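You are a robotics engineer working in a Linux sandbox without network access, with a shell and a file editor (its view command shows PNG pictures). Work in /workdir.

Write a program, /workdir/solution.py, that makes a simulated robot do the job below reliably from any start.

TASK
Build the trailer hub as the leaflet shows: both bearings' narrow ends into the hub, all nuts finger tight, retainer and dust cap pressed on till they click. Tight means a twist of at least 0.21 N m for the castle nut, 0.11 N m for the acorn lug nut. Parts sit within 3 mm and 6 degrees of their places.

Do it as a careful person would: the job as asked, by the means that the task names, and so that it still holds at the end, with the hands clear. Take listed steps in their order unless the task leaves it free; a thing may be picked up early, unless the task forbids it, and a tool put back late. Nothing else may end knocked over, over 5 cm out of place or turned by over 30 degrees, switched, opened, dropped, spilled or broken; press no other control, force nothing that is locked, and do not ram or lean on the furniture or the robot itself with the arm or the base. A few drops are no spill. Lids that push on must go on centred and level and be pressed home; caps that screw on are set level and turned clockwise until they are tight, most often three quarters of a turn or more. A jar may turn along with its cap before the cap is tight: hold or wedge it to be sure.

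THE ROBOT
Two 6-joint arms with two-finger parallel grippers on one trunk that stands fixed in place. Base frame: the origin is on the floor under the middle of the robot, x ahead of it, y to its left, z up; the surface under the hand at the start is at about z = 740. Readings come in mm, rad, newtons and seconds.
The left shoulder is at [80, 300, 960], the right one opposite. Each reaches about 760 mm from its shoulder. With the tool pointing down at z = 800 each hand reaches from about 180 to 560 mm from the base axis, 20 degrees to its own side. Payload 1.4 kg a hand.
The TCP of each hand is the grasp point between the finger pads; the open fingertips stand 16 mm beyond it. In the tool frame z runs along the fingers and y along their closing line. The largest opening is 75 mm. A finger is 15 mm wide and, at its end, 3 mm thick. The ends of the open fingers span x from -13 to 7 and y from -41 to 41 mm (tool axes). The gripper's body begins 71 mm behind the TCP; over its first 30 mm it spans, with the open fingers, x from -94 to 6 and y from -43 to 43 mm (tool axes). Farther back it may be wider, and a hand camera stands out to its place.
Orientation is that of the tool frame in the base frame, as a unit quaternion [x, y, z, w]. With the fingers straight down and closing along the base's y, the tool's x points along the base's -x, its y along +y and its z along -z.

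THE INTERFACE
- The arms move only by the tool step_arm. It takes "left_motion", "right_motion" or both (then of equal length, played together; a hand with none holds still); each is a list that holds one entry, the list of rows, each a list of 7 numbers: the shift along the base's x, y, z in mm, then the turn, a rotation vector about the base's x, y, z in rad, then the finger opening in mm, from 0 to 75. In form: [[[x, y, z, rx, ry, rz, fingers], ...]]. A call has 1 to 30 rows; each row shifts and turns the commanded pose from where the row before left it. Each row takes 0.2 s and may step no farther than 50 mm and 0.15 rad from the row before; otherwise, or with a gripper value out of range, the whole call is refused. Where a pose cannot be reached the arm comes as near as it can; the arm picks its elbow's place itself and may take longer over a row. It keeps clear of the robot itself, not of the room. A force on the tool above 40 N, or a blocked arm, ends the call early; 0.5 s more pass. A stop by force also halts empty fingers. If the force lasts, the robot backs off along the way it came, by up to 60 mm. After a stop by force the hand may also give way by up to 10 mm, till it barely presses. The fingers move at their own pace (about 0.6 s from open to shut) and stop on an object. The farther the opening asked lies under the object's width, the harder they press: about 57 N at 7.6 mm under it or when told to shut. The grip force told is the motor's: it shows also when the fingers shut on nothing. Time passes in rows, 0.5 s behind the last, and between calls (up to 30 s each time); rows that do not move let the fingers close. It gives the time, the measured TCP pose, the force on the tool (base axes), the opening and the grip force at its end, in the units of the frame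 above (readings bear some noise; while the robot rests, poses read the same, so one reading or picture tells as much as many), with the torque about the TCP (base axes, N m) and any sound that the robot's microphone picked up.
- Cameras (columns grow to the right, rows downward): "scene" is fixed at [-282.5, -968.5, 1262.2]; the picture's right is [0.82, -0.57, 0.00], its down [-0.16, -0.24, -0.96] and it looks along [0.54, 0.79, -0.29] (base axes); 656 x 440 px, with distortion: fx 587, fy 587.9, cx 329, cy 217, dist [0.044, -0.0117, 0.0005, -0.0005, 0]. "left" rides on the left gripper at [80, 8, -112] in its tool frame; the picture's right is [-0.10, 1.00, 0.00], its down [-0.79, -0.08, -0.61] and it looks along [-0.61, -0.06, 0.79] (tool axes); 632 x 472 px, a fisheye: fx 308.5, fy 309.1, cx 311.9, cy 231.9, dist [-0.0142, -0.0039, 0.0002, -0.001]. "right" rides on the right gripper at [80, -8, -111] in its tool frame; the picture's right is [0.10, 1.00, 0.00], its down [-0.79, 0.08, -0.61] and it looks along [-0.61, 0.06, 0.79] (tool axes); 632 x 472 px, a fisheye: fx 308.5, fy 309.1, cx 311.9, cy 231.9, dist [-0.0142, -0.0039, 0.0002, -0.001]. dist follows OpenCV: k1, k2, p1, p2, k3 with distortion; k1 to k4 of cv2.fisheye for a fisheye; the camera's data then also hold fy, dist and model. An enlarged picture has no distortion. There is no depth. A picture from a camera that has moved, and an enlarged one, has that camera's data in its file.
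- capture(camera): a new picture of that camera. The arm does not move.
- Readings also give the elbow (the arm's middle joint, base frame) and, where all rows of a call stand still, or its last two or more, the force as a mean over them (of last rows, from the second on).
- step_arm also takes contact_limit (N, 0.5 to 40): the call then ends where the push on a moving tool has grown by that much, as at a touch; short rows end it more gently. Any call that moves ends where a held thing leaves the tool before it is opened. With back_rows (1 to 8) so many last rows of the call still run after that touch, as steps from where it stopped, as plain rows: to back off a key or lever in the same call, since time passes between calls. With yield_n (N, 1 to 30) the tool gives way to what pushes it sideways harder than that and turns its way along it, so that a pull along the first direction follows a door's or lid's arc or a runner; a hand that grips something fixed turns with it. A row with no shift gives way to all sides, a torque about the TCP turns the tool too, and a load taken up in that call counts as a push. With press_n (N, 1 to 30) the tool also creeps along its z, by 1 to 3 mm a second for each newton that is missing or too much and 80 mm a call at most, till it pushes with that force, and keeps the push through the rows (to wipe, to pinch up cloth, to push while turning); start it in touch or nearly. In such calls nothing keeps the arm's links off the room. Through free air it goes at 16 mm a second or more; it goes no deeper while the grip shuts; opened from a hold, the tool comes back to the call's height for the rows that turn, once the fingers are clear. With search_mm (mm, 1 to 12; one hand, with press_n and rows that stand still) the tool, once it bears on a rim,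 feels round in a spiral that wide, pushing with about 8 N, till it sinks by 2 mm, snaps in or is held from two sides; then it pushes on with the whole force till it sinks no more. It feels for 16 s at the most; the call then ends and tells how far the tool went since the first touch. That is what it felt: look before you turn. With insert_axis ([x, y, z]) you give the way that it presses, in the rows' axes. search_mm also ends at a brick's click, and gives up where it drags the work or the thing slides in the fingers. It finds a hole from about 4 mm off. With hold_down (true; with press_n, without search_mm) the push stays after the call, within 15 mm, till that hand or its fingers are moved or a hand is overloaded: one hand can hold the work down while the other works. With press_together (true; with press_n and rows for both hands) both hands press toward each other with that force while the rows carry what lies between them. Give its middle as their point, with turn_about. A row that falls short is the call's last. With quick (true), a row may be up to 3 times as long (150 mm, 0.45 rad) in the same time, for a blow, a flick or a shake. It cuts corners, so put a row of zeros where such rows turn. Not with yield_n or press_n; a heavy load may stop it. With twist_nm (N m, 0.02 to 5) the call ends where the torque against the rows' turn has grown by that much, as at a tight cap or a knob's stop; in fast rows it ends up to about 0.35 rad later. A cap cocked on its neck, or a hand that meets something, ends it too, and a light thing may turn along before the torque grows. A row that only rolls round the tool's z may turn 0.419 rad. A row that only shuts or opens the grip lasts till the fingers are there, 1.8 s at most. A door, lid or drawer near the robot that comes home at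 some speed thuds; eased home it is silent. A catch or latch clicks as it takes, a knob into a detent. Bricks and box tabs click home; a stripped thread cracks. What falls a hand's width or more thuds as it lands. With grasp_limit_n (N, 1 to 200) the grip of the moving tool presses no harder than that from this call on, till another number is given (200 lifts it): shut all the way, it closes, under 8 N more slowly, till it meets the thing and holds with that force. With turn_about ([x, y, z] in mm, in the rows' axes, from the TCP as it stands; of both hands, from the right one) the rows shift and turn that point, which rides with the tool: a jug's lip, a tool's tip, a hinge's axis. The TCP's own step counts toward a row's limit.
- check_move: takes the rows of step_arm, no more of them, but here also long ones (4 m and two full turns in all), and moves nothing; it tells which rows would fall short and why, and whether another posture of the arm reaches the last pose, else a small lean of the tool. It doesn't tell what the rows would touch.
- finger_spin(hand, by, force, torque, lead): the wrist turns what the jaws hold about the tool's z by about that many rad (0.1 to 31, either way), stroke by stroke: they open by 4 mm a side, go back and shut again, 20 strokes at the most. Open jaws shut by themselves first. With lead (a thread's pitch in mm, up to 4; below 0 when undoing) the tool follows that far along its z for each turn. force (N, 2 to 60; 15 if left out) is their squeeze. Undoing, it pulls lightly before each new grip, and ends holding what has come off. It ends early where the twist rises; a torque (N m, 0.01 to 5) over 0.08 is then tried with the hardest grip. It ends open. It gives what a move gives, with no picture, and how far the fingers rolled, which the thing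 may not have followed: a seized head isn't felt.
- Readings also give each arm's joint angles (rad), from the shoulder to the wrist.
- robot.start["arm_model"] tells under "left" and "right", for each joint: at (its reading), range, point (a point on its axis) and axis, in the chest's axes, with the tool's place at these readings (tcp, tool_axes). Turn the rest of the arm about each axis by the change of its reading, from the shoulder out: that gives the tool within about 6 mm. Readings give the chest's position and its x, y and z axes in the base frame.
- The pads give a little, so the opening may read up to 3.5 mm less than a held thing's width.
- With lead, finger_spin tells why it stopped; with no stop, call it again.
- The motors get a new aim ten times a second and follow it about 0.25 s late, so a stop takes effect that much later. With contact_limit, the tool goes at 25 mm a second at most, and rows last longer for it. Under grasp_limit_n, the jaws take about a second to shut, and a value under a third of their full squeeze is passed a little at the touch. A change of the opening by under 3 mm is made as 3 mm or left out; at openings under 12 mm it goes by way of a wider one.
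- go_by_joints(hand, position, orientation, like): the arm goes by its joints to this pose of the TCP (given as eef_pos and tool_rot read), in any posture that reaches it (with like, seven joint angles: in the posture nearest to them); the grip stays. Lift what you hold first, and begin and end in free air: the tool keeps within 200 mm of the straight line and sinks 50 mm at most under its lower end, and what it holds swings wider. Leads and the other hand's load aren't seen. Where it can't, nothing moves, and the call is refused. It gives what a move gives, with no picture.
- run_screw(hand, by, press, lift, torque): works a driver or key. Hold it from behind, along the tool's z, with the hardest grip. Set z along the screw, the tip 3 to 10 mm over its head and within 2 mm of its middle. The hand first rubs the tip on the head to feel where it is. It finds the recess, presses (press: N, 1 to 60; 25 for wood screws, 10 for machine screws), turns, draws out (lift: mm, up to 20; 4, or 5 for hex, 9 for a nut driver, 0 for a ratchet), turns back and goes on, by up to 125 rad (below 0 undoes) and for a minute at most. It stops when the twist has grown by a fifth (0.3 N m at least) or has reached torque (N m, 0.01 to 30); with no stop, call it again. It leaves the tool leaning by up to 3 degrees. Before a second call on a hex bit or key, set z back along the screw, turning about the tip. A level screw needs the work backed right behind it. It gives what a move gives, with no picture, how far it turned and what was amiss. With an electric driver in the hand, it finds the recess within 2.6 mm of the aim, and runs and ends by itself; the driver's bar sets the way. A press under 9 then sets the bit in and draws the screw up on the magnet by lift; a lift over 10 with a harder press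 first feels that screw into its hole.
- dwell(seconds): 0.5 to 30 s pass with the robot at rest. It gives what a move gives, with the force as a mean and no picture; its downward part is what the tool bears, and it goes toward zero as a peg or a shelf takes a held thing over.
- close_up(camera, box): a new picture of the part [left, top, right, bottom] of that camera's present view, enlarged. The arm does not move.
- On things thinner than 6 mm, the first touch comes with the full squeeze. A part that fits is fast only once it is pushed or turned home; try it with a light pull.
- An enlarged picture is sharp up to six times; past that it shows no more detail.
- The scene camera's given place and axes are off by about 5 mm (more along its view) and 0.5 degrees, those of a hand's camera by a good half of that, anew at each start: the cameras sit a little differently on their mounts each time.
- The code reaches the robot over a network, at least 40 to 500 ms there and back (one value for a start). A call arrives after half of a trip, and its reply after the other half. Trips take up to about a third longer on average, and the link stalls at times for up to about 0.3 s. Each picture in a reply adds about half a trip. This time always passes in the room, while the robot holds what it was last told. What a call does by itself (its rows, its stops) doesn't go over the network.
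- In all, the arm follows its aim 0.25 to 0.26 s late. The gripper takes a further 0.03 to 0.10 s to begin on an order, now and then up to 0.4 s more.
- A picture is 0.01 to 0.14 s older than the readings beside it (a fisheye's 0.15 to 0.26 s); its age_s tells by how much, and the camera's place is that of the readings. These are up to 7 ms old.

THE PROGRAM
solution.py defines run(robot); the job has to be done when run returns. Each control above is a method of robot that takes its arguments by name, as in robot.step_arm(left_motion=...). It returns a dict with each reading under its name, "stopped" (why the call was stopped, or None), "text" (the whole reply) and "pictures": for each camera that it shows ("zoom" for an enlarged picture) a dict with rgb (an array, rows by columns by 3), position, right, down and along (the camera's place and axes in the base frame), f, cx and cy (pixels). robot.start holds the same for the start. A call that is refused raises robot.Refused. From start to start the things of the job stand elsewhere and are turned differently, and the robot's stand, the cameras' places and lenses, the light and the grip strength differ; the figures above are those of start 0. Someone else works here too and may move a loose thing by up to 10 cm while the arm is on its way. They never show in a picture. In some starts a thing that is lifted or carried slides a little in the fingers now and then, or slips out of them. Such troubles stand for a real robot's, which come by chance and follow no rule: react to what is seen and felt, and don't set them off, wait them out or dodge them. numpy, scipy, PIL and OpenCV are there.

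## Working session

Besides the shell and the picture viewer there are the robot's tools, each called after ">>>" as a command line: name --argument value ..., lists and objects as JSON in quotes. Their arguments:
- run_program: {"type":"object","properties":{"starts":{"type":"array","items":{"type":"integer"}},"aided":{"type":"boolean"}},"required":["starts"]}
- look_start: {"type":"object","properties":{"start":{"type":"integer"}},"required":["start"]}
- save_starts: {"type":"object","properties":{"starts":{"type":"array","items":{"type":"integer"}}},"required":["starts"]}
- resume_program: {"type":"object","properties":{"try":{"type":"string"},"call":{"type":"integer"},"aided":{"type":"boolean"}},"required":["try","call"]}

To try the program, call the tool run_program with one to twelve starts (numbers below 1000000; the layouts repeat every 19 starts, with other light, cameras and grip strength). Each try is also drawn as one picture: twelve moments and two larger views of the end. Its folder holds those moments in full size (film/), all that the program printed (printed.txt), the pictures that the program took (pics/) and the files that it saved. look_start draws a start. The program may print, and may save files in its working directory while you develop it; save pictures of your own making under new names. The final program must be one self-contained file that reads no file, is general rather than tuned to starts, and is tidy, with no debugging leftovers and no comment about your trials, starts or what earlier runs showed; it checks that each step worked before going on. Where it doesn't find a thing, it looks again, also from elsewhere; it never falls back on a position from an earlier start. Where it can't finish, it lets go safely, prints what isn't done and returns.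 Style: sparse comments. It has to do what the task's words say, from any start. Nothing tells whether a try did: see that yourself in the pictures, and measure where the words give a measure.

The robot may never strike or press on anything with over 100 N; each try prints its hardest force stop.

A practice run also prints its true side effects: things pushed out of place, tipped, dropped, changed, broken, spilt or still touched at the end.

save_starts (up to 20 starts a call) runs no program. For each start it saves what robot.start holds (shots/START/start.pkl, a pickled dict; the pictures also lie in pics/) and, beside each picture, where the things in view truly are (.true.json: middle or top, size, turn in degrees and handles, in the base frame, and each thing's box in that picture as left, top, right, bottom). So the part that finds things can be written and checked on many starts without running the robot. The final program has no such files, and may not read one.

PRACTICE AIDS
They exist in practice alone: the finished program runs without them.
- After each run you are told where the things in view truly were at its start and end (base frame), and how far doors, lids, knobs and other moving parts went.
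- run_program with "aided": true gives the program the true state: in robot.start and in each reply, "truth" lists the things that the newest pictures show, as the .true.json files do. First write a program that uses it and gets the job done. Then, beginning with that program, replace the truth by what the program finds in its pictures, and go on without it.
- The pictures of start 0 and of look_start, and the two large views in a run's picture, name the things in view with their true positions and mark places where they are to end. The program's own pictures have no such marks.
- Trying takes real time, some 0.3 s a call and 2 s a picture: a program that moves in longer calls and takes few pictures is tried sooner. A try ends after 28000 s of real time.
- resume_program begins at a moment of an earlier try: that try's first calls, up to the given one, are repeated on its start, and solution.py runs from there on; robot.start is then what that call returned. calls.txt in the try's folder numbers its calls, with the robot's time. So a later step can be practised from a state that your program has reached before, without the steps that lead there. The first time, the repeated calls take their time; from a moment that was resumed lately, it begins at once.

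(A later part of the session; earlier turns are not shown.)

```bash
cd /workdir; cat src/8_fit.py
```

```text
# ---------------------------------------------------------------- putting the parts on

class Step:
    """How a part goes on, in heights of its lower face: where it meets a rim, is let go and ends."""

    def __init__(self, kind, mouth, low, seat, lean=12, over=164.0, twist=0.0, pitch=0.0, turns=0.0, stud=None):
        self.kind, self.mouth, self.low, self.seat = kind, mouth, low, seat
        self.lean, self.over, self.twist, self.pitch, self.stud = lean, over, twist, pitch, stud
        self.thing, self.free, self.turned, self.proofs = None, 2 * np.pi * turns, 0.0, 0


def leaflet():
    return [Step(seal, 67.8, 58.5, 57.4, lean=-15), Step(inner, 130.9, 80, 67.8), Step(hub, None, 59, 57.5, over=167),
            Step(outer, 130.9, 125.8, 117.7), Step(washer, 149.3, 139, 132.2),
            Step(castle, 149.3, 141, 135, twist=0.38, pitch=1.5, turns=3.3),
            Step(retainer, 151.3, 142, 138.3, over=168), Step(cap, 132.5, 129.7, 128.5, over=168),
            *(Step(lug, 128, 119, 109.6, over=150, twist=0.25, pitch=1.27, turns=5.6, stud=stud) for stud in (1, 3, 0, 2, 4))]


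GAP = 3.0
SIXTH = np.pi / 3
HEADINGS = np.arange(36) * 10 * DEGREE
Wrench = collections.namedtuple("Wrench", "hold gape first span")


def runs(free):
    """For each of a ring of places, how many free ones follow it downward and upward."""
    twice = np.r_[free, free].astype(int)
    count = lambda row: int(np.cumprod(row[1:len(free)]).sum())
    return [(count(twice[i + len(free)::-1]), count(twice[i:])) for i in range(len(free))]


def eased(arc):
    """The angles of a brisk turn that starts and ends softly."""
    rows = np.arange(int(abs(arc) / 0.28) + 3)
    pace = np.minimum(rows, rows[::-1]).clip(None, 2) + 1
    return arc * np.cumsum(pace) / pace.sum()


class Assembly(Handling):
    def __init__(self, robot):
        super().__init__(robot)
        self.steps = leaflet()

    def base(self, step, hub_pose=None):
        """The pose, at the table's level, of the axis that a step's part goes on."""
        if step.kind is not lug and hub_pose is None:
            return self.stand.pose
        offset = STUDS[step.stud] * [1, 1, 0] if step.kind is lug else np.zeros(3)
        return (hub_pose or self.hub.pose) @ Pose(offset - 57.5 * Z)

    def sight(self, hand, step, picture):
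        """The step's axis as a picture shows it."""
        if not self.hub:
            others = self.screens(hand) + [(t.kind.shape, t.pose) for t in self.mounted]
            ray = unit(self.stand.centre - picture.pose.p)
            pose, score = locate(picture, stand, [self.stand.pose.shifted(ray * d) for d in (0, -6, 6)], 8, (8, 0.04), others)
            log('  stand', pose and pose @ (130 * Z) - self.stand.pose @ (130 * Z))  #dev
            if score < 0.3:
                raise Trouble("cannot make out the stand")
            self.sightings.append((hand, hand.read, self.stand, hand.pose.inv @ pose))
            return pose
        worn = [Placed(piece, self.hub.pose.inv @ t.pose) for t in self.mounted if t.kind in (cap, lug) for piece in t.kind.shape]
        whole, others = Kind(hub.name, HUB + worn, hub.radius, hub.height + 30 * bool(worn), grain=hub.grain), self.screens(hand)
        if not worn:
            others += [(STAND[4:5], self.stand.pose)] + [(t.kind.shape, t.pose) for t in self.mounted if t.kind in (castle, retainer)]
        ray = unit(self.hub.centre - picture.pose.p)
        pose, score = locate(picture, whole, [self.hub.pose.shifted(ray * d) for d in (0, -5, 5)], 8, (6, 0.04), others)
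        for enough, widest, margin in ((0.62, 35, 0.02), (0.47, 105, 0.08))[:1 + bool(worn)]:
            if score < enough:
                guesses = [self.hub.pose.turned(about(2, a * DEGREE)) for a in range(-widest, widest + 1, 7)]
                spun = locate(picture, whole, guesses, 12, (6, 0.04), others, tries=4)
                pose, score = spun if spun[1] > score + margin else (pose, score)
        if score < 0.4:
            raise Trouble("cannot make out the hub")
        spun = about(2, bearing_of(pose.R[:, 0]) - bearing_of(self.hub.pose.R[:, 0]))
        log('  hub', pose @ (90 * Z) - self.hub.pose @ (90 * Z), 'tilt', angle(pose.axis, Z) / DEGREE, 'spun', rotvec(spun)[2] / DEGREE, score)  #dev
        self.note_spin(spun)
        return self.base(step, pose)

    def note_spin(self, spun):
        for thing in self.mounted:
            if thing.kind in (hub, lug):
                thing.pose = thing.pose.turned(spun, self.stand.pose.p)

    def view_of_work(self, hand, step):
        spots = [(self.hub.pose @ (55 * Z), 85) if self.hub else (self.stand.pose @ ((step.mouth or 70) * 0.6 * Z), 100)]
        if hand.held:
            spots.append((hand.part @ (step.kind.middle * Z), step.kind.span + 10))
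        return hand.look(*spots)

    def headings(self, hand, step, hold, heights, opening):
        """The postures, at some heights, that hold a part on its axis at each heading, and the room that each leaves."""
        base, hold = Pose(self.base(step).p), self.squared(hold)
        tools = [[base @ Pose(h * Z, about(2, heading)) @ hold.inv for h in heights] for heading in HEADINGS]
        postures = np.array([[hand.inverse(tool) for tool in column] for column in tools])
        reached, rooms = hand.ease(postures).min(1) > 0.04, np.full(len(HEADINGS), -np.inf)
        if reached.any():
            room = self.room(hand, postures[reached].reshape(-1, 6), opening, laden=False)
            rooms[reached] = room.reshape(-1, len(heights)).min(1)
        return postures, rooms

    def behind_cap(self, point, eye):
        return any(CAP[0].hides(t.pose.inv @ [point], t.pose.inv @ eye)[0] for t in self.mounted if t.kind is cap)

    def approach(self, hand, step, hold, margin=0.8):
        """The best (cost, tool pose) from which to bring a part down, held so."""
        heights = step.over, (step.over + step.low) / 2, step.low
        postures, rooms = self.headings(hand, step, hold, heights, step.kind.width + 6)
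        options, free = [], rooms > margin
        for q, ok, (down, up) in zip(postures, free, runs(free)):
            eye = hand.forward(q[-1]) @ hand.mount.p
            if ok and not (step.kind is lug and self.behind_cap(self.base(step) @ (129 * Z), eye)):
                tool, cost = hand.forward(q[0]), comfort(q) + 0.3 * max(0, 3 - min(down, up))
                if step.kind is hub:
                    # A stud that points away from the shoulder would be hard to reach.
                    cost += 0.6 * math.cos(5 * (bearing_of((tool @ hold).R[:, 0]) - bearing_of(tool.p - shoulder(hand.side))))
                options.append((cost, tool))
        return min(options, key=lambda option: option[0]) if options else None

    def mountable(self, step, most):
        """A function that lists, for a thing, the left hand's grasps with which it can go on."""
        @functools.lru_cache(None)
        def cost_of(lean):
            if not -50 <= lean <= most or (step.kind is hub and not 0 <= lean <= 25):
                return None
            R = tool_axes(0, lean * DEGREE)
            found = self.approach(self.left, step, Pose(max(step.kind.pinch, 7) * Z - R @ PINCH, R).inv)
            return found and found[0] + abs(lean - step.lean) / 16

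        return lambda thing: [grasp._replace(cost=grasp.cost + cost_of(lean_of(grasp.tool.inv @ thing.pose)))
                              for grasp in self.grasps(self.left, thing, lambda lean: cost_of(lean) is not None)]

    def align(self, hand, step, height, aside=0.0, tolerance=0.9):
        """Bring the held part level and on its axis, as far over a height as the shoulder will then lower it."""
        for attempt in range(5):
            picture = self.view_of_work(hand, step)
            self.feel(hand, picture)
            part, target = hand.part, self.sight(hand, step, picture)
            target = target.shifted(aside * unit(hand.pose.R[:, 0] * [1, 1, 0]))
            place = target @ (height * Z) - GAP * hand.drift(hand.hold.p)[:3]
            miss, tilt = part.p - place, angle(part.axis, target.axis)
            log('  align', miss, tilt / DEGREE); import devtools; devtools.compare(hand, step, target)  #dev
            if np.linalg.norm(miss[:2]) < tolerance + 0.15 * attempt and abs(miss[2]) < 2 and tilt < 1.8 * DEGREE:
                break
            if step.kind is seal and height > step.mouth and hand.width > 45:
                break  # It has sprung round on the spindle, and would fall if drawn off again.
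            goal = Pose(place, swing(part.axis, target.axis) @ part.R) @ hand.hold.inv
            if np.linalg.norm(miss) > 3 or tilt > 2 * DEGREE:
                hand.line(goal, step=10)
            hand.settle(goal, hand.hold.p, rounds=3)
        return target

    @staticmethod
    def height(hand, target):
        return (target.inv @ hand.part.p)[2]

    @staticmethod
    def astray(hand, target):
        return np.linalg.norm((target.inv @ hand.part.p)[:2])

    def wriggle(self, hand, pivot, wobble):
        """Turn the held part to and fro and spiral round a point, bearing on it lightly, so that it finds its way."""
        start = hand.pose.shifted(pivot - hand.part.p)
        phases = np.linspace(0, 1, 17)[1:]
        for extent in (0.4, 0.25, 0.12, 0.0):
            poses = [start.turned(about(2, -extent * math.sin(2 * np.pi * t)), pivot)
                     .shifted(wobble * math.sin(np.pi * t) * np.array([math.cos(12 * t), math.sin(12 * t), 0])) for t in phases]
            postures = np.array([hand.inverse(pose) for pose in poses])
            rooms = self.room(hand, np.vstack([hand.q, postures]), hand.width, laden=False)
            if hand.ease(postures).min() > -0.02 and rooms.min() > min(rooms[0], 3) - wobble - 0.5:
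                break
        hand.follow(postures, rest=1, force=-4 * Z)

    def sink(self, hand, target, height, stride):
        """Lower the held part along its axis toward a height; tells how high it is then."""
        catches = 0
        for _ in range(40):
            before = self.height(hand, target)
            depth = min(stride, before - height + 1.5)
            if before < height + 0.5 or catches > 2 or self.astray(hand, target) > 9:
                break
            if stride < 5:
                hand.dip(depth, hand.hold.p)
            else:
                hand.line(Pose(target @ ((before - depth) * Z), hand.part.R) @ hand.hold.inv, step=6, rest=1)
            log('  sink', target.inv @ hand.part.p, hand.force)  #dev
            if before - self.height(hand, target) < 0.4 * depth:
                catches += 1
                self.wriggle(hand, target @ (self.height(hand, target) * Z), 1.2 * catches)
                log('  wriggled', target.inv @ hand.part.p, hand.force)  #dev
        reached = self.height(hand, target)
        hand.relax()
        return reached

    def enter(self, hand, step):
        """Feed the held part in past its rim; where it will not go, try a little to either side."""
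        depth = min(6.0, step.mouth - step.low)
        for aside in (0, -1.6, 1.6, -3, 3):
            target = self.align(hand, step, step.mouth, aside)
            hand.dip(self.height(hand, target) - step.mouth + 1, hand.hold.p)
            self.sink(hand, target, step.mouth - depth, 3.5)
            picture = self.view_of_work(hand, step)
            self.feel(hand, picture)
            target = self.sight(hand, step, picture)
            height = self.height_seen(hand.part, step.kind, target, picture)
            log('  entered', target.inv @ hand.part.p, 'height', height, 'tilt', angle(hand.part.axis, target.axis) / DEGREE); import devtools; devtools.compare(hand, step, target)  #dev
            astray, tilt = self.astray(hand, target), angle(hand.part.axis, target.axis)
            if height + 0.4 * max(0, astray - 2.5) < step.mouth - 0.6 * depth and astray < 7 and tilt < 8 * DEGREE:
                return target
            rise, before = step.mouth + GAP + 1 - min(height, step.mouth), hand.part.p[2]
            hand.line(hand.pose.shifted(rise * Z), step=4)
            if step.twist and rise > 8 and hand.part.p[2] < before + 0.4 * rise:
                hand.relax()
                return target  # It has caught its thread.
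        raise Trouble("the " + step.kind.name + " will not go on")

    @staticmethod
    def height_seen(pose, kind, target, picture, size=0.3):
        """The height of a part on an axis, by its line of sight more than by its apparent size."""
        centre, ray = target.inv @ (pose @ (kind.middle * Z)), unit(pose.p - picture.pose.p) @ target.R
        slide = -(centre[:2] @ ray[:2]) / (ray[:2] @ ray[:2] + size)
        return centre[2] + slide * ray[2] - kind.middle

    def bring_on(self, step):
        hand = self.left
        plan = self.approach(hand, step, hand.hold) or self.approach(hand, step, hand.hold, -1.5)
        if not plan:
            raise Trouble("held badly")
        self.travel(hand, plan[1])
        if step.kind is hub:
            self.feel(hand, hand.look((hand.part @ (50 * Z), 90)))
            target = self.stand.pose
            goal = Pose(target @ (155 * Z), swing(hand.part.axis, Z) @ hand.part.R) @ hand.hold.inv
            hand.line(goal, step=8)
            hand.settle(goal, hand.hold.p, rounds=3)
        else:
            top = 151.5 if step.kind is cap else 149.3
            if step.kind is not lug and step.mouth < top - 5:
                target = self.align(hand, step, top + 3, tolerance=2.2)
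                if self.sink(hand, target, step.mouth + GAP + 3, 16) > step.mouth + GAP + 8:
                    raise Trouble("caught on the spindle")
            target = self.enter(hand, step)
        if step.low < (step.mouth or 200) - 7:
            height = self.sink(hand, target, step.low, 14 if step.kind in (hub, inner) else 3.5)
            if height > step.low + (3 if step.kind is castle else 4.5) and step.kind in (hub, seal, castle, lug):
                raise Trouble("the " + step.kind.name + " has caught")

    def bring_round(self, step):
        """Turn the hub till a step's stud is within easy reach."""
        centre = self.stand.pose.p

        def distance(arc):
            return np.linalg.norm((self.base(step).turned(about(2, arc), centre).p - shoulder(1))[:2])

        near = max(465, np.linalg.norm((centre - shoulder(1))[:2]) - 5)
        for _ in range(3):
            if distance(0) > near + 20:
                self.spin_hub(next(a for a in sorted(np.arange(-130, 131, 5) * DEGREE, key=abs) if distance(a) < near))

    def spin_hub(self, arc):
        """Take a stud or its nut between the open fingers and lead it round by an arc."""
        hand, centre, options = self.left, self.stand.pose.p, []
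        arc, turning = np.clip(arc, -1.3, 1.3), [t for t in self.mounted if t.kind in (hub, lug)]
        for step, lean in itertools.product((step for step in self.steps if step.kind is lug), (15, 25, 35)):
            point = self.base(step) @ (122 * Z)
            R = tool_axes(bearing_of(centre - point), lean * DEGREE)
            poses = [Pose(point - R @ PINCH, R).turned(about(2, a), centre) for a in np.linspace(0, arc + np.sign(arc) * 0.13, 14)]
            postures = np.array([hand.inverse(pose) for pose in poses])
            if hand.ease(postures).min() > 0.1 and self.room(hand, postures, 36, turning).min() > 3:
                options.append((comfort(postures) + comfort(postures[::-1]) + abs(lean - 22) / 30, step, poses))
        if not options:
            return
        _, step, poses = min(options, key=lambda option: option[0])
        hand.opening = 36.0 if step.thing else 28.0
        self.travel(hand, poses[0].shifted(38 * Z))
        before = self.hub.pose.R
        hand.register(self.sight(hand, step, self.view_of_work(hand, step)) @ (120 * Z), self.base(step) @ (120 * Z))
        poses = [pose.turned(self.hub.pose.R @ before.T, centre) for pose in poses]
        hand.line(poses[0], step=8)
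        hand.follow([hand.inverse(pose) for pose in poses[1:] + poses[-2:-1]])
        self.note_spin(about(2, arc))
        self.withdraw(hand, 38)
        log('  spun hub', arc / DEGREE, step.stud, bool(step.thing))  #dev
        self.sight(hand, step, self.view_of_work(hand, step))
        import devtools; devtools.tell(hand, 'wheel hub')  #dev

    def wrench(self, step):
        """The hold on a nut with which the hand can turn it farthest, and the heading to start from."""
        best = None
        for play, lean in itertools.product((15, 10), np.arange(-10, 41, 5)):
            R, gape = tool_axes(0, lean * DEGREE), step.kind.width + play
            hold = Pose((24 if step.kind is lug else 10.5) * Z - R @ PINCH, R).inv
            postures, rooms = self.headings(self.left, step, hold, (step.seat, step.seat + 7), gape)
            steady = postures[:, :, 2].min(1) > STEADY_ELBOW
            for usable, penalty in ((steady & (rooms > 4), 0), (steady & (rooms > 0.8), 5), (rooms > 4, 4), (rooms > 0.8, 9)):
                for i, (down, _) in enumerate(runs(usable)):
                    worth = min(down, 19) + play / 2 - abs(lean - 10) / 8 - comfort(postures[i]) - comfort(postures[i - down])
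                    worth -= penalty + 8 * (down < 7)
                    if usable[i] and down >= 4 and (not best or worth > best[0]):
                        best = worth, Wrench(hold, gape, HEADINGS[i], min(down, 19) * 10 * DEGREE)
        if not best:
            raise Trouble("no room to turn the " + step.kind.name)
        log('  wrench', lean_of(best[1].hold), best[1].gape, best[1].first / DEGREE, best[1].span / DEGREE)  #dev
        return best[1]

    @staticmethod
    def twist(hand, step, angles, **options):
        """Turn the fingers clockwise about a nut's axis, down its thread; tells whether they were stopped."""
        start, pivot = hand.pose, hand.part.p
        postures = [hand.inverse(start.turned(about(2, -a), pivot).shifted(-a * step.pitch / 2 / np.pi * Z)) for a in angles]
        step.turned += angles[-1]
        try:
            hand.follow(postures, force=-1.5 * Z, **options)
        except Trouble as trouble:
            if not re.search("torque|left the tool|short", str(trouble)):
                raise
            return True
        return False

    def stroke(self, hand, step, arc):
        """Turn a nut on with a light grip, briskly while it has thread to spare; tells whether it may have come tight."""
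        brisk = min(arc, step.free - step.turned)
        # Ending between two flats, the jaws stand wider if the nut has stayed behind.
        pieces = [min(brisk, (brisk - 0.26) // SIXTH * SIXTH + SIXTH - 0.26)] if brisk > 0.6 else []
        if brisk < arc or not pieces:
            pieces += [0.42] * max(int((arc - sum(pieces)) / 0.42), not pieces)
        hand.opening = step.kind.width - 5.5
        for k, piece in enumerate(pieces):
            pivot, before = hand.part.p, hand.part  #dev
            angles = eased(piece) if piece > 0.45 else [piece / 2, piece]
            stopped = self.twist(hand, step, angles, wait=0 if k else 2, rest=1, quick=True)
            log('  stroke', piece / DEGREE, (-rotvec(hand.part.R @ before.R.T)[2] / DEGREE + 30) % 360 - 30, stopped, 'w', hand.width, 'drift', hand.part.p - pivot, hand.torque(hand.part.p)[2], 'count', step.turned / DEGREE); import devtools; devtools.tell(hand, step.kind.name, above=830)  #dev
            if stopped or abs(hand.width - step.kind.width + 0.7) > 0.9 or hand.torque(hand.part.p)[2] > 0.17:
                return True
        return False

    def tighten(self, hand, step):
        """Turn a nut on, little by little, with the full grip; tells whether it withstands the step's twist."""
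        hand.grip(step.kind.width - 9)
        start, pivot, narrowest = hand.pose, hand.part.p, hand.width
        for arc in (0.12, 0.24, 0.36, 0.48):
            turned = -rotvec(hand.pose.R @ start.R.T)[2]
            self.twist(hand, step, [arc - turned], rest=3)
            torque, narrowest = hand.torque(pivot)[2], min(narrowest, hand.width)
            log('  tighten', arc, -rotvec(hand.pose.R @ start.R.T)[2], 'w', hand.width, 'torque', torque, hand.force); import devtools; devtools.tell(hand, step.kind.name, above=830)  #dev
            if not self.grasped(hand, step.kind) or (turned > 0.05 and torque < 0.13):
                break
            if torque > step.twist or (torque > 0.17 and hand.width > narrowest + 1):
                return True
        return False

    def start_thread(self, step):
        """Give a nut that has just been put on as much of a turn as there is room for."""
        hand = self.left
        hand.hold, step.turned = self.squared(hand.hold), 0.0
        free = self.headings(hand, step, hand.hold, (step.low,), step.kind.width + 8)[1] > 0.8
        room = runs(free)[round(bearing_of(hand.part.R[:, 0]) / DEGREE / 10) % 36][0]
        if room > 2 and abs(lean_of(hand.hold)) < 30:
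            self.twist(hand, step, np.arange(1, min(room - 2, 12) + 1) * 8 * DEGREE, rest=1, twist_nm=0.2)

    def regrip(self, nut, wrench, near, look):
        """Bring the open fingers round a nut's flats, as far back as they may go; tells by how much they fall short."""
        hand, slack = self.left, max(0.1, SIXTH - wrench.span + 0.2)
        hand.opening = wrench.gape
        if hand.adrift:
            hand.grip(wrench.gape)
            hand.anchor()

        def goal(short):
            return Pose(nut.pose.p, about(2, wrench.first - max(-0.1, short))) @ wrench.hold.inv

        short = (wrench.first - bearing_of(nut.pose.R[:, 0]) + slack) % SIXTH - slack
        if near:
            back = (wrench.first - bearing_of((hand.pose @ wrench.hold).R[:, 0]) + 0.5) % (2 * np.pi) - 0.5 - max(-0.1, short)
            hand.follow([hand.inverse(goal(short).turned(about(2, a - back), nut.pose.p)) for a in eased(back)],
                        wait=2, quick=True)
        else:
            self.travel(hand, max((goal(short).shifted(h * Z) for h in (20, 13, 6)), key=lambda pose: hand.ease(hand.inverse(pose)) > 0))
        for attempt in range(5):
            if look and not self.behind_cap(nut.centre + 8 * Z, hand.eye.p):
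                try:
                    seen = self.see(hand, nut, 8)
                except Missing:
                    break
                nut.pose = Pose(seen.p, about(2, bearing_of(seen.R[:, 0])))
                short += wrapped(6 * (wrench.first - bearing_of(seen.R[:, 0]) - short)) / 6
                short += SIXTH * (short < -slack - 0.1) - SIXTH * (short > wrench.span - 0.1)
            miss = (hand.pose @ wrench.hold).inv @ goal(short) @ wrench.hold
            turned, room = abs(bearing_of(miss.R[:, 0])), 2.8 + attempt / 2
            log('  regrip', miss.p, bearing_of(miss.R[:, 0]) / DEGREE, 'look' * bool(look), 'short', short / DEGREE)  #dev
            if (abs(miss.p + 0.3 * Z) < (room, min(room, (wrench.gape - nut.kind.width) / 2 - 1.5), room - 0.5)).all() and turned < 0.15:
                hand.hold = hand.pose.inv @ Pose(nut.pose.p, (hand.pose @ wrench.hold).R)
                return max(-0.1, short)
            if np.linalg.norm(miss.p[:2]) > 16:
                break
            look = np.linalg.norm(miss.p) > 8 or turned > 0.3
            if look or turned > 0.12:
                hand.line(goal(short), step=8)
            hand.settle(goal(short), weights=(0.6, 0.6, 0.6), rounds=2)
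        raise Trouble("cannot get a grip on the " + nut.kind.name)

    def screw(self, step, nut):
        """Run a nut down, stroke by stroke, till it withstands the step's twist."""
        hand, wrench = self.left, self.wrench(step)
        stiff = False
        for count in range(60):
            short, before = self.regrip(nut, wrench, count > 0, stiff or count % 3 == 0), step.turned
            if stiff and self.tighten(hand, step):
                hand.grip(wrench.gape)
                return self.withdraw(hand, 30)
            stiff = hand.torque(nut.pose.p)[2] > 0.17 if stiff else self.stroke(hand, step, wrench.span - short)
            sunk = (step.turned - before) * step.pitch / 2 / np.pi
            nut.pose = Pose(nut.pose.p - sunk * Z, about(2, bearing_of(hand.part.R[:, 0])))
            if step.turned > step.free + 8 * np.pi:
                break
        step.turned = step.free
        raise Trouble("the " + nut.kind.name + " does not come tight")

    def catches(self):
        return [step for step in self.steps if step.thing and step.kind in (retainer, cap)]

    def clicked(self):
        """Whether one more click has been heard than the mounted parts account for."""
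        return self.left.clicks > len(self.catches())

    def press_home(self, step):
        """Press on a part with the fingertips: on the seal lightly, on the others till they click."""
        hand, kind, top = self.left, step.kind, step.seat + step.kind.height
        tip, leans = np.array([-3 if kind is seal else 2, 0, 16.0]), (-15, -25) if kind is seal else (0, 10, 20, 30)
        way = Step(kind, None, top + 3, 0, over=max(top + 20, step.over))
        options = [self.approach(hand, way, Pose(-R @ tip, R).inv) for R in (tool_axes(0, lean * DEGREE) for lean in leans)]
        if not any(options):
            raise Trouble("no room to press the " + kind.name)
        tool = min(((plan[0] + 0.5 * k, plan[1]) for k, plan in enumerate(options) if plan), key=lambda plan: plan[0])[1]
        hand.opening = {seal: 41.0, retainer: 25.0, cap: 13.0}[kind]
        self.travel(hand, tool)
        if way.over > top + 24:
            hand.line(tool.shifted((top + 24 - way.over) * Z), step=12)
        spot = self.sight(hand, step, self.view_of_work(hand, step)) @ (top * Z)
        for attempt in range(3):
            goal = Pose(spot - (6 + attempt) * hand.drift(tip)[:3] - tool.R @ tip, tool.R)
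            if attempt:
                hand.line(hand.pose.shifted(10 * Z))
            hand.line(goal, step=8)
            hand.settle(goal, tip, rounds=3)
            self.touch_down(hand, tip, 12)
            if np.linalg.norm((hand.pose @ tip - spot)[:2]) < 2.5 + attempt / 2:
                break
        with contextlib.suppress(Trouble):
            for force in (10, 18) if kind is seal else (10, 18, 25, 31, 37, 43, 49):
                if not self.clicked():
                    hand.push(force, tip)
                log('  push', force, hand.pose @ tip - spot, hand.force, hand.clicks)  #dev
        hand.relax()
        self.withdraw(hand, 25)
```

```bash
cd /workdir; cat src/9_run.py; cat src/6_job.py
```

```text
# ---------------------------------------------------------------- the job

MISHAPS = (Trouble, ArithmeticError, LookupError, ValueError, cv2.error)


class Job(Assembly):
    def candidates(self, kind):
        """The loose things of a kind; for want of one bearing, the other is taken as lying upside down."""
        if kind in self.lacking() and (kind is not lug or all(t.kind is not lug for t in self.things)):
            self.survey()
        bearings = [t for t in self.things if t.kind in (inner, outer)]
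        if kind in (inner, outer) and bearings and all(t.kind is not kind for t in bearings):
            bearings[-1].kind, bearings[-1].pose = kind, bearings[-1].pose @ Pose(kind.height * Z, about(0, np.pi))
        things = [t for t in self.things if t.kind is kind]
        if not things:
            raise Trouble("cannot find the " + kind.name)
        return things

    def shift(self, things, worth):
        """Move the first of some things that can be got at, or else one that hems them in, or else push one."""
        def apart(other):
            return min(np.linalg.norm(other.centre - thing.centre) for thing in things) - other.kind.span

        for thing in things:
            if len(self.flops_at(thing)) % 4 == 3:
                with contextlib.suppress(Blocked):
                    return self.nudge(thing)
        neighbours = [t for t in sorted(self.things, key=apart) if t not in things and apart(t) < 90]
        for thing, bold in [(t, False) for t in things + neighbours] + [(t, True) for t in things]:
            with contextlib.suppress(Blocked):
                return self.restage(thing, worth if thing in things else self.handiness, bold)
        for thing in things:
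            with contextlib.suppress(Blocked):
                return self.nudge(thing)
        raise Blocked(things[0])

    def clear_round_spindle(self):
        """Take away what would be hard to reach once the hub is on."""
        def apart(thing):
            return np.linalg.norm((thing.centre - self.stand.centre)[:2])

        for last in (False, False, False, True):
            self.mounted += [Thing(hub, self.stand.pose @ Pose(57.5 * Z)), Thing(cap, self.stand.pose @ Pose(128.5 * Z))]
            near = [t for t in self.things if t.kind is not hub and apart(t) < 220
                    and (apart(t) < 100 or all(len(self.grasps(hand, t, from_above)) < 6 for hand in self.hands))]
            del self.mounted[-2:]
            for thing in (thing for thing in near if thing in self.things):
                try:
                    self.shift([thing], self.handiness)
                except Blocked:
                    if last and apart(thing) < 100 and self.setbacks < 6:
                        raise

    def fetch(self, step):
        """Get a step's part into the left hand, held so that it can go on."""
        direct, anyhow = self.mountable(step, 50 if step.kind is lug else 37), self.mountable(step, 50)

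        def worth(thing):
            options = direct(thing)
            return cheapest(options).cost if options else 9 + self.handiness(thing)

        for moves in range(6):
            things = sorted(self.candidates(step.kind), key=lambda t: worth(t) + self.random.uniform(0, 3 * self.setbacks))
            for choices in (direct, anyhow)[:1 + (moves > 1 or self.setbacks > 0)]:
                if choices(things[0]):
                    return self.take(self.left, things[0], choices)
            self.shift(things, worth)
        raise Trouble("cannot get the " + step.kind.name + " ready")

    def spot(self, step, least):
        """The pose on its axis in which a step's part shows from here, if it does."""
        hand, kind = self.left, step.kind
        picture = hand.look((self.base(step) @ (110 * Z), 100 if kind is not lug else 130))
        if kind is hub:
            target, others = self.stand.pose, self.screens(hand) + [(STAND[4:5], self.stand.pose)]
        else:
            try:
                target = self.sight(hand, step, picture)
            except Trouble:
                return None
            shift = target @ self.base(step).inv
            others = self.screens(hand) + [(STAND[4:5], shift @ self.stand.pose)] * (kind not in (cap, lug)) + [
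                (t.kind.shape, shift @ t.pose) for t in self.mounted if t.kind is (cap if kind is lug else hub)]
        heights = np.arange(step.seat, (step.mouth or 100) + 6, 7)
        guesses = [pose for h in heights for pose in kind.spins(target @ Pose(h * Z))]
        pose, score = locate(picture, kind, guesses, 9, (4, 0.06), others, tries=5)
        if score < 0.55 and kind is not hub:
            guesses = [kind.posed(target @ ((h + kind.middle + 4) * Z), axis, spin) for h in heights[-3:]
                       for axis in axes_at((16, 32), 8) for spin in (0, np.pi / 6)[:1 + bool(kind.sides)]]
            cocked = locate(picture, kind, guesses, 9, (4, 0.1), others, tries=6)
            pose, score = cocked if cocked[1] > max(score + 0.1, 0.5) else (pose, score)
        if score > least:
            seen, ray = target.inv @ pose, unit(pose.p - picture.pose.p) @ target.R
            height = seen.p[2] if kind is hub else self.height_seen(pose, kind, target, picture, 0.1)
            log('  inspect', kind.name, 'height', height, 'seat', step.seat, seen.p, 'tilt', angle(seen.axis, Z) / DEGREE, score)  #dev
            if angle(seen.axis, Z) > 8 * DEGREE:
                return self.base(step) @ seen
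            if height > step.seat - 2.5 or kind is hub:
                return self.base(step) @ seen.shifted(ray * (height - seen.p[2]) / ray[2])

    def sits(self, step, pose, highest):
        """Whether a part lies level on its axis, below a height."""
        seen = self.base(step).inv @ pose
        return seen.p[2] < highest and angle(seen.axis, Z) < 8 * DEGREE and np.linalg.norm(seen.p[:2]) < 8

    def inspect(self, step, highest, least=0.4):
        """The pose of a step's part, or None; what looks amiss from here is looked at from elsewhere too."""
        hand, poses = self.left, []
        for variant in range(4):
            steep = angle(hand.eye.p - self.base(step) @ (step.seat * Z), Z) < 22 * DEGREE
            far = np.linalg.norm(hand.pose.p - self.base(step) @ (step.over * Z)) > 70
            if variant or steep or far or not self.shows(hand, hand.pose, step):
                self.face(hand, step, variant)
            pose = self.spot(step, least)
            if pose and (self.sits(step, pose, highest) or any(np.linalg.norm(pose.p - other.p) < 4 for other in poses)):
                return pose
            poses += filter(None, [pose])
        return poses[-1] if poses else None

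    def shows(self, hand, tool, step):
        """Whether the camera has a step's place, and most of the hub, in view."""
        view, point = Picture(hand.lens, tool @ hand.mount), self.base(step) @ ((step.seat + 20) * Z)
        return not (step.kind is lug and self.behind_cap(point, view.pose.p)) and (not self.hub or share_in_view(view, self.hub) > 0.85)

    def face(self, hand, step, variant):
        """Bring the camera to where it has a step's place in clear view."""
        point = (self.base(step).p + self.stand.pose.p) / 2 + (step.seat + 10) * Z
        ahead = bearing_of(point - shoulder(hand.side)) + (0, -0.6, 0.6, 0)[variant]
        views = itertools.product(range(190, 320, 25), range(20, 56, 5), np.arange(-8, 9) * 0.25)
        for far, slant, aside in sorted(views, key=lambda v: v[0] / 8 + abs(v[1] - (40, 40, 40, 28)[variant]) + 20 * abs(v[2])):
            pose = self.viewpoint(hand, point, far, slant * DEGREE, ahead + aside)
            if self.usable(hand, pose) and self.shows(hand, pose, step):
                hand.opening = 75.0
                return self.travel(hand, pose)
        raise Trouble("no view of the " + step.kind.name)

    def judge(self, step, aim, highest):
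        """Tell whether a part has come down to a height; if it is askew, or above another, it counts as loose again."""
        pose = self.inspect(step, aim)
        thing, self.started = self.started, None
        if pose is None:
            raise Missing(thing)
        thing.pose = pose
        if not self.sits(step, pose, highest):
            self.things.append(thing)
            raise Trouble("the " + step.kind.name + " sits askew")
        self.started = thing
        return self.sits(step, pose, aim)

    def put_on(self, step):
        """Fetch a step's part, set it on its axis and let go."""
        hand, kind, earlier = self.left, step.kind, len(self.catches())
        if not hand.held:
            if kind is hub:
                self.clear_round_spindle()
                self.calibrate(hand)
            if kind is lug and self.setbacks < 4:
                self.bring_round(step)
            self.fetch(step)
        hand.clicks = min(hand.clicks, earlier)
        self.bring_on(step)
        if kind is cap and hand.clicks < earlier:  # It has knocked the retainer off its catch.
            self.withdraw(hand)
            return self.set_down(hand)
        if step.twist:
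            self.start_thread(step)
        self.started = hand.held
        self.things.remove(self.started)
        # The fingers that hold the outer bearing have little room in the hub's mouth.
        self.let_go(hand, 30, 2 if kind is outer else 9)

    def tamp(self, step):
        """Press the seal down where it has stuck on its way."""
        for _ in range(3):
            pose = self.inspect(step, step.seat + 2)
            if not pose or self.sits(step, pose, step.seat + 2) or np.linalg.norm((pose.p - self.base(step).p)[:2]) > 10:
                return
            self.press_home(step)

    def run_down(self, step):
        """Screw a nut home. Once it has borne the twist, it is on its thread whatever it looks like."""
        if not step.proofs:
            self.judge(step, step.low + 4, step.low + 4)
        self.screw(step, self.started)
        step.proofs += 1
        pose = self.inspect(step, step.seat + 2.5)
        plain = pose and self.sits(step, pose, step.mouth)
        if plain:
            self.started.pose = pose
        if not (plain and self.sits(step, pose, step.seat + 2.5)) and step.proofs < (5 if plain else 2):
            raise Trouble("the " + step.kind.name + " is not home")

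    def click_in(self, step):
        hand, earlier = self.left, len(self.catches())
        self.judge(step, step.low + 4, step.low + 4)
        if not self.clicked():
            self.press_home(step)
        if not self.judge(step, step.seat + 2.5, step.low + 4):
            hand.clicks = min(hand.clicks, earlier)
            raise Trouble("the " + step.kind.name + " is not home")
        if not self.clicked() and self.setbacks < 2:
            raise Trouble("the " + step.kind.name + " has not clicked")
        hand.clicks = earlier + 1

    def fit(self, step):
        """Take a step on from wherever it stands, and check it."""
        if not self.started:
            self.put_on(step)
        if not self.started:
            return
        if step.twist:
            self.run_down(step)
        elif step.kind in (retainer, cap):
            self.click_in(step)
        else:
            if step.kind is seal:
                self.tamp(step)
            self.judge(step, step.seat + 3.5, step.seat + 3.5)
        thing = step.thing = self.started
        thing.pose = Pose(self.base(step) @ (step.seat * Z), about(2, bearing_of(thing.pose.R[:, 0])))
        self.mounted.append(thing)
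        self.started, self.hub = None, thing if step.kind is hub else self.hub

    def get_clear(self, hand):
        """Draw a hand up from its work; gives what it turns out not to hold any more."""
        thing = hand.held
        if thing and thing.kind is seal and self.on_spindle(hand.part.p) and hand.part.p[2] < TABLE + 145:
            self.let_go(hand)  # Drawn off the spindle, it would spring away.
        for first in (True, False):
            hand.call("dwell", seconds=0.5)
            if hand.held and not self.grasped(hand, thing.kind):
                hand.held = None
            if first:
                if not hand.held and hand.opening < hand.width + 2:
                    hand.grip(hand.width + 10)
                with contextlib.suppress(Trouble):
                    self.withdraw(hand, 30)
        return None if hand.held else thing

    def recover(self, step, trouble):
        """Get clear, and find out anew where things are."""
        lost = [(trouble.thing, trouble.thing.centre)] if isinstance(trouble, Missing) else []
        for hand in self.hands:
            if hand.held or hand.pose.p[2] < TABLE + 175:
                lost += [(thing, hand.pose.p) for thing in [self.get_clear(hand)] if thing]
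        for hand in (hand for hand in self.hands if hand.held):
            thing = hand.held
            keep = hand is self.left and thing.kind is step.kind and self.setbacks % 2 and "badly" not in str(trouble)
            try:
                self.feel(hand, hand.look((hand.part @ (thing.kind.middle * Z), thing.kind.span + 25)))
            except Trouble:
                keep = False
                if thing.kind is seal:
                    self.let_go(hand)
                    lost.append((thing, hand.pose.p))
            if hand.held and not keep:
                self.set_down(hand)
        for thing, point in lost:
            self.things = [t for t in self.things if t is not thing]
            self.started = None if thing is self.started else self.started
            due, near = thing.kind is step.kind, np.linalg.norm((point - self.base(step).p)[:2]) < 45
            if due and near and self.setbacks % 5 and self.inspect(step, 200, 0.5):
                self.started = thing
                continue
            self.survey(first=[point])
            if due and thing.kind in self.lacking() and self.inspect(step, 200, 0.45):
                self.started = thing

    def set_down(self, hand):
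        hand.held.pose = hand.part
        self.put(hand, self.rests(hand.held, self.handiness))

    def persist(self, step):
        trouble = None
        for self.setbacks in range(16):
            try:
                if trouble:
                    self.recover(step, trouble)
                return self.fit(step)
            except MISHAPS as again:
                trouble = again
                import traceback; log('TROUBLE', step.kind.name, self.setbacks, repr(trouble), [f.name for f in traceback.extract_tb(again.__traceback__)][1:]); self.checkpoint('trouble')  #dev
        raise trouble

    def build(self):
        for hand in self.hands:
            hand.anchor()
            hand.line(hand.pose.shifted([0, 0, 950 - hand.pose.p[2]]))
        for last in (False, False, True):
            try:
                self.get_bearings()
                break
            except MISHAPS:
                import traceback; log('TROUBLE bearings', traceback.format_exc())  #dev
                if last:
                    raise
        self.survey()
        self.checkpoint('surveyed')  #dev
        self.assemble()

    def undone(self):
        return [step for step in self.steps if not step.thing]

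    def assemble(self):
        for _ in range(2 * len(self.steps)):
            if not self.undone():
                return
            log('STEP', len(self.mounted), self.undone()[0].kind.name)  #dev
            self.persist(self.undone()[0])
            if self.left.clicks < len(self.catches()):
                popped = self.catches()[-1]
                self.started, popped.thing = popped.thing, None
                self.mounted.remove(self.started)
            self.checkpoint('step%d' % (len(self.mounted) - 1))  #dev

    def checkpoint(self, name):  #dev
        pass  #dev

    def leave(self):
        """Set down what is held and draw both hands back."""
        for hand in self.hands:
            with contextlib.suppress(*MISHAPS):
                if hand.held:
                    self.withdraw(hand)
                    self.set_down(hand)
        for hand in self.hands:
            with contextlib.suppress(*MISHAPS):
                self.make_way(hand)


def run(robot):
    job = Job(robot)
    try:
        job.build()
    except MISHAPS as mishap:
        print("Stopped:", mishap)
    job.leave()
    if job.undone():
        print("Not fitted:", ", ".join(step.kind.name for step in job.undone()))
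# ---------------------------------------------------------------- the workplace

FLANGE = TABLE + 109.8


class Bench:
    """What is known of the table, and the moves that go by it."""

    def __init__(self, robot):
        self.left, self.right = self.hands = Hand(robot, "left"), Hand(robot, "right")
        self.things, self.mounted, self.sightings, self.flops = [], [], [], []
        self.stand = self.board = self.hub = self.started = self.mat = None
        self.debug = []  #dev
        self.fixtures = [solid([0, 0, 0], 0, TABLE, (2000, 2000)), solid([0, 0, 0], 0, 860, (174, 440)),
                         solid([0, 0, 0], 70, 1600), solid([60, 300, 0], 75, 1060), solid([60, -300, 0], 75, 1060)]
        self.unknown = [solid([500, 150, 0], 0, 900, (300, 560)), solid([760, 150, 0], 0, 1010, (90, 700))]
        self.random, self.setbacks = np.random.default_rng(0), 0
        import devtools; devtools.D.clock = lambda: max(h.reply['time_s'] for h in self.hands)  #dev

    def solids(self, hand, skip=(), planning=True):
        """What a hand has to keep clear of; in a plan, the other arm has made way."""
        other = self.right if hand is self.left else self.left
        bulk = np.array([(0, 0, -10, 50), (-44, 0, -85, 75), (-44, 0, -166, 45), (70, 0, -111, 30)])
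        balls = arm_balls(other, PARKED if planning else other.q, bulk)[0]
        things = [t for t in (*self.things, *self.mounted, self.stand, self.board, None if planning else self.started)
                  if t and t not in skip and t is not hand.held]
        return (self.fixtures + self.unknown + [s for thing in things for s in thing.solids()]
                + [solid(ball[:3] - ball[3] * Z, ball[3], 2 * ball[3]) for ball in balls])

    def room(self, hand, postures, opening=None, skip=(), laden=True, planning=True):
        tool = gripper_balls(hand.side, max(hand.opening, hand.width) if opening is None else opening)
        if laden and hand.held:
            tool = np.vstack([tool, part_balls(hand.held.kind, hand.hold)])
        balls, solids = arm_balls(hand, postures, tool), np.array(self.solids(hand, skip, planning))
        low, high = (balls[..., :3] - balls[..., 3:]).min((0, 1)), (balls[..., :3] + balls[..., 3:]).max((0, 1))
        size = (np.hypot(solids[:, 4], solids[:, 5]) + solids[:, 6] + 40)[:, None]
        near = ((solids[:, :2] + size > low[:2]) & (solids[:, :2] - size < high[:2])).all(1) & (solids[:, 8] > low[2] - 40)
        near[0] = True
        return gaps(balls, solids[near]).clip(None, 40)

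    def travel(self, hand, goal):
        """Go to a pose by a way that keeps well clear of everything."""
        hand.local = np.zeros(6)
        start, end = hand.q, hand.inverse(goal)
        ends = self.room(hand, [start, end], planning=False) - 2
        best = None
        for attempt in range(600):
            corners = [start, *(self.detour(hand, *way, attempt).clip(*(EASY + hand.offsets))
                                for way in ((start, end), (end, start))), end]
            path = sweep(corners if attempt else [start, end])
            if (best is None or len(path) < len(best)) and hand.ease(path).min() > min(0, hand.ease(start), hand.ease(end)) - 0.01:
                tips, slope = frames(hand.side, path)[-1][0] + hand.shift, 0.2 / (1 + attempt / 150)
                need = np.minimum(*(min(e, 12) + slope * np.linalg.norm(tips - p, axis=1)
                                    for e, p in zip(ends, (hand.pose.p, goal.p)))).clip(None, 10 + 100 * slope)
                if (self.room(hand, path, planning=False) >= need).all():
                    best, last = path, min(attempt * 2, attempt + 10, 599) if best is None else last
            if best is not None and attempt >= last:
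                log('  travel', hand.name, goal.p, 'attempts', attempt, 'n', len(best))  #dev
                hand.anchor()
                stride = 1 if hand.held and hand.held.kind is hub else 2
                return hand.follow(best[::-stride][::-1])
        raise Trouble("no free way")

    def detour(self, hand, q, other, boldness):
        """A posture to pass on leaving one for another: raised, or drawn back along the tool."""
        chance, size = self.random, min(1 + boldness / 20, 6)
        if boldness % 2:
            lift = [0, -0.15, -0.1, 0.25, 0, 0] * chance.uniform(0, size, 6) + chance.normal(0, min(boldness / 500, 0.3), 6)
            return q + chance.uniform(0, 0.35) * (other - q) + lift
        pose = hand.forward(q)
        way = chance.uniform() * Z - chance.uniform() * pose.axis + chance.normal(0, size / 12, 3)
        return hand.inverse(pose.shifted(unit(way) * chance.uniform(10, 30) * size))

    def make_way(self, hand):
        """Draw the other arm back and to its side."""
        other = self.right if hand is self.left else self.left
        parked = other.forward(PARKED)
        if np.linalg.norm(other.pose.p - parked.p) > 40:
            self.travel(other, parked)

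    def ground(self, point, rib=True):
        """The height of the table, the board, its rib, the stand's plate or the hub's flange under a point."""
        if self.hub and point[2] > FLANGE - 10 and np.linalg.norm((point - self.hub.pose.p)[:2]) < hub.radius:
            return FLANGE
        for thing, middle, half, height in ((rib and self.board, (85, 10), (9, 13), 18), (self.board, 0, (130, 120), 10),
                                            (self.stand, 0, (60, 75), 10)):
            if thing and (abs((thing.pose.inv @ point)[:2] - middle) < half).all():
                return TABLE + height
        return TABLE

    def uneven(self, point, radius):
        """Whether a thing at a point may lean on an edge, a peg or a screw."""
        bumps = [thing.pose @ [x, y, 0] for thing, places in ((self.board, PEGS), (self.stand, rectangle(49.3, 64.3))) if thing
                 for x, y in places]
        return (any(self.ground(point + [x, y, 0]) != self.ground(point) for x, y in polygon(radius + 5, 16))
                or any(np.linalg.norm((bump - point)[:2]) < radius + 9 for bump in bumps))
```

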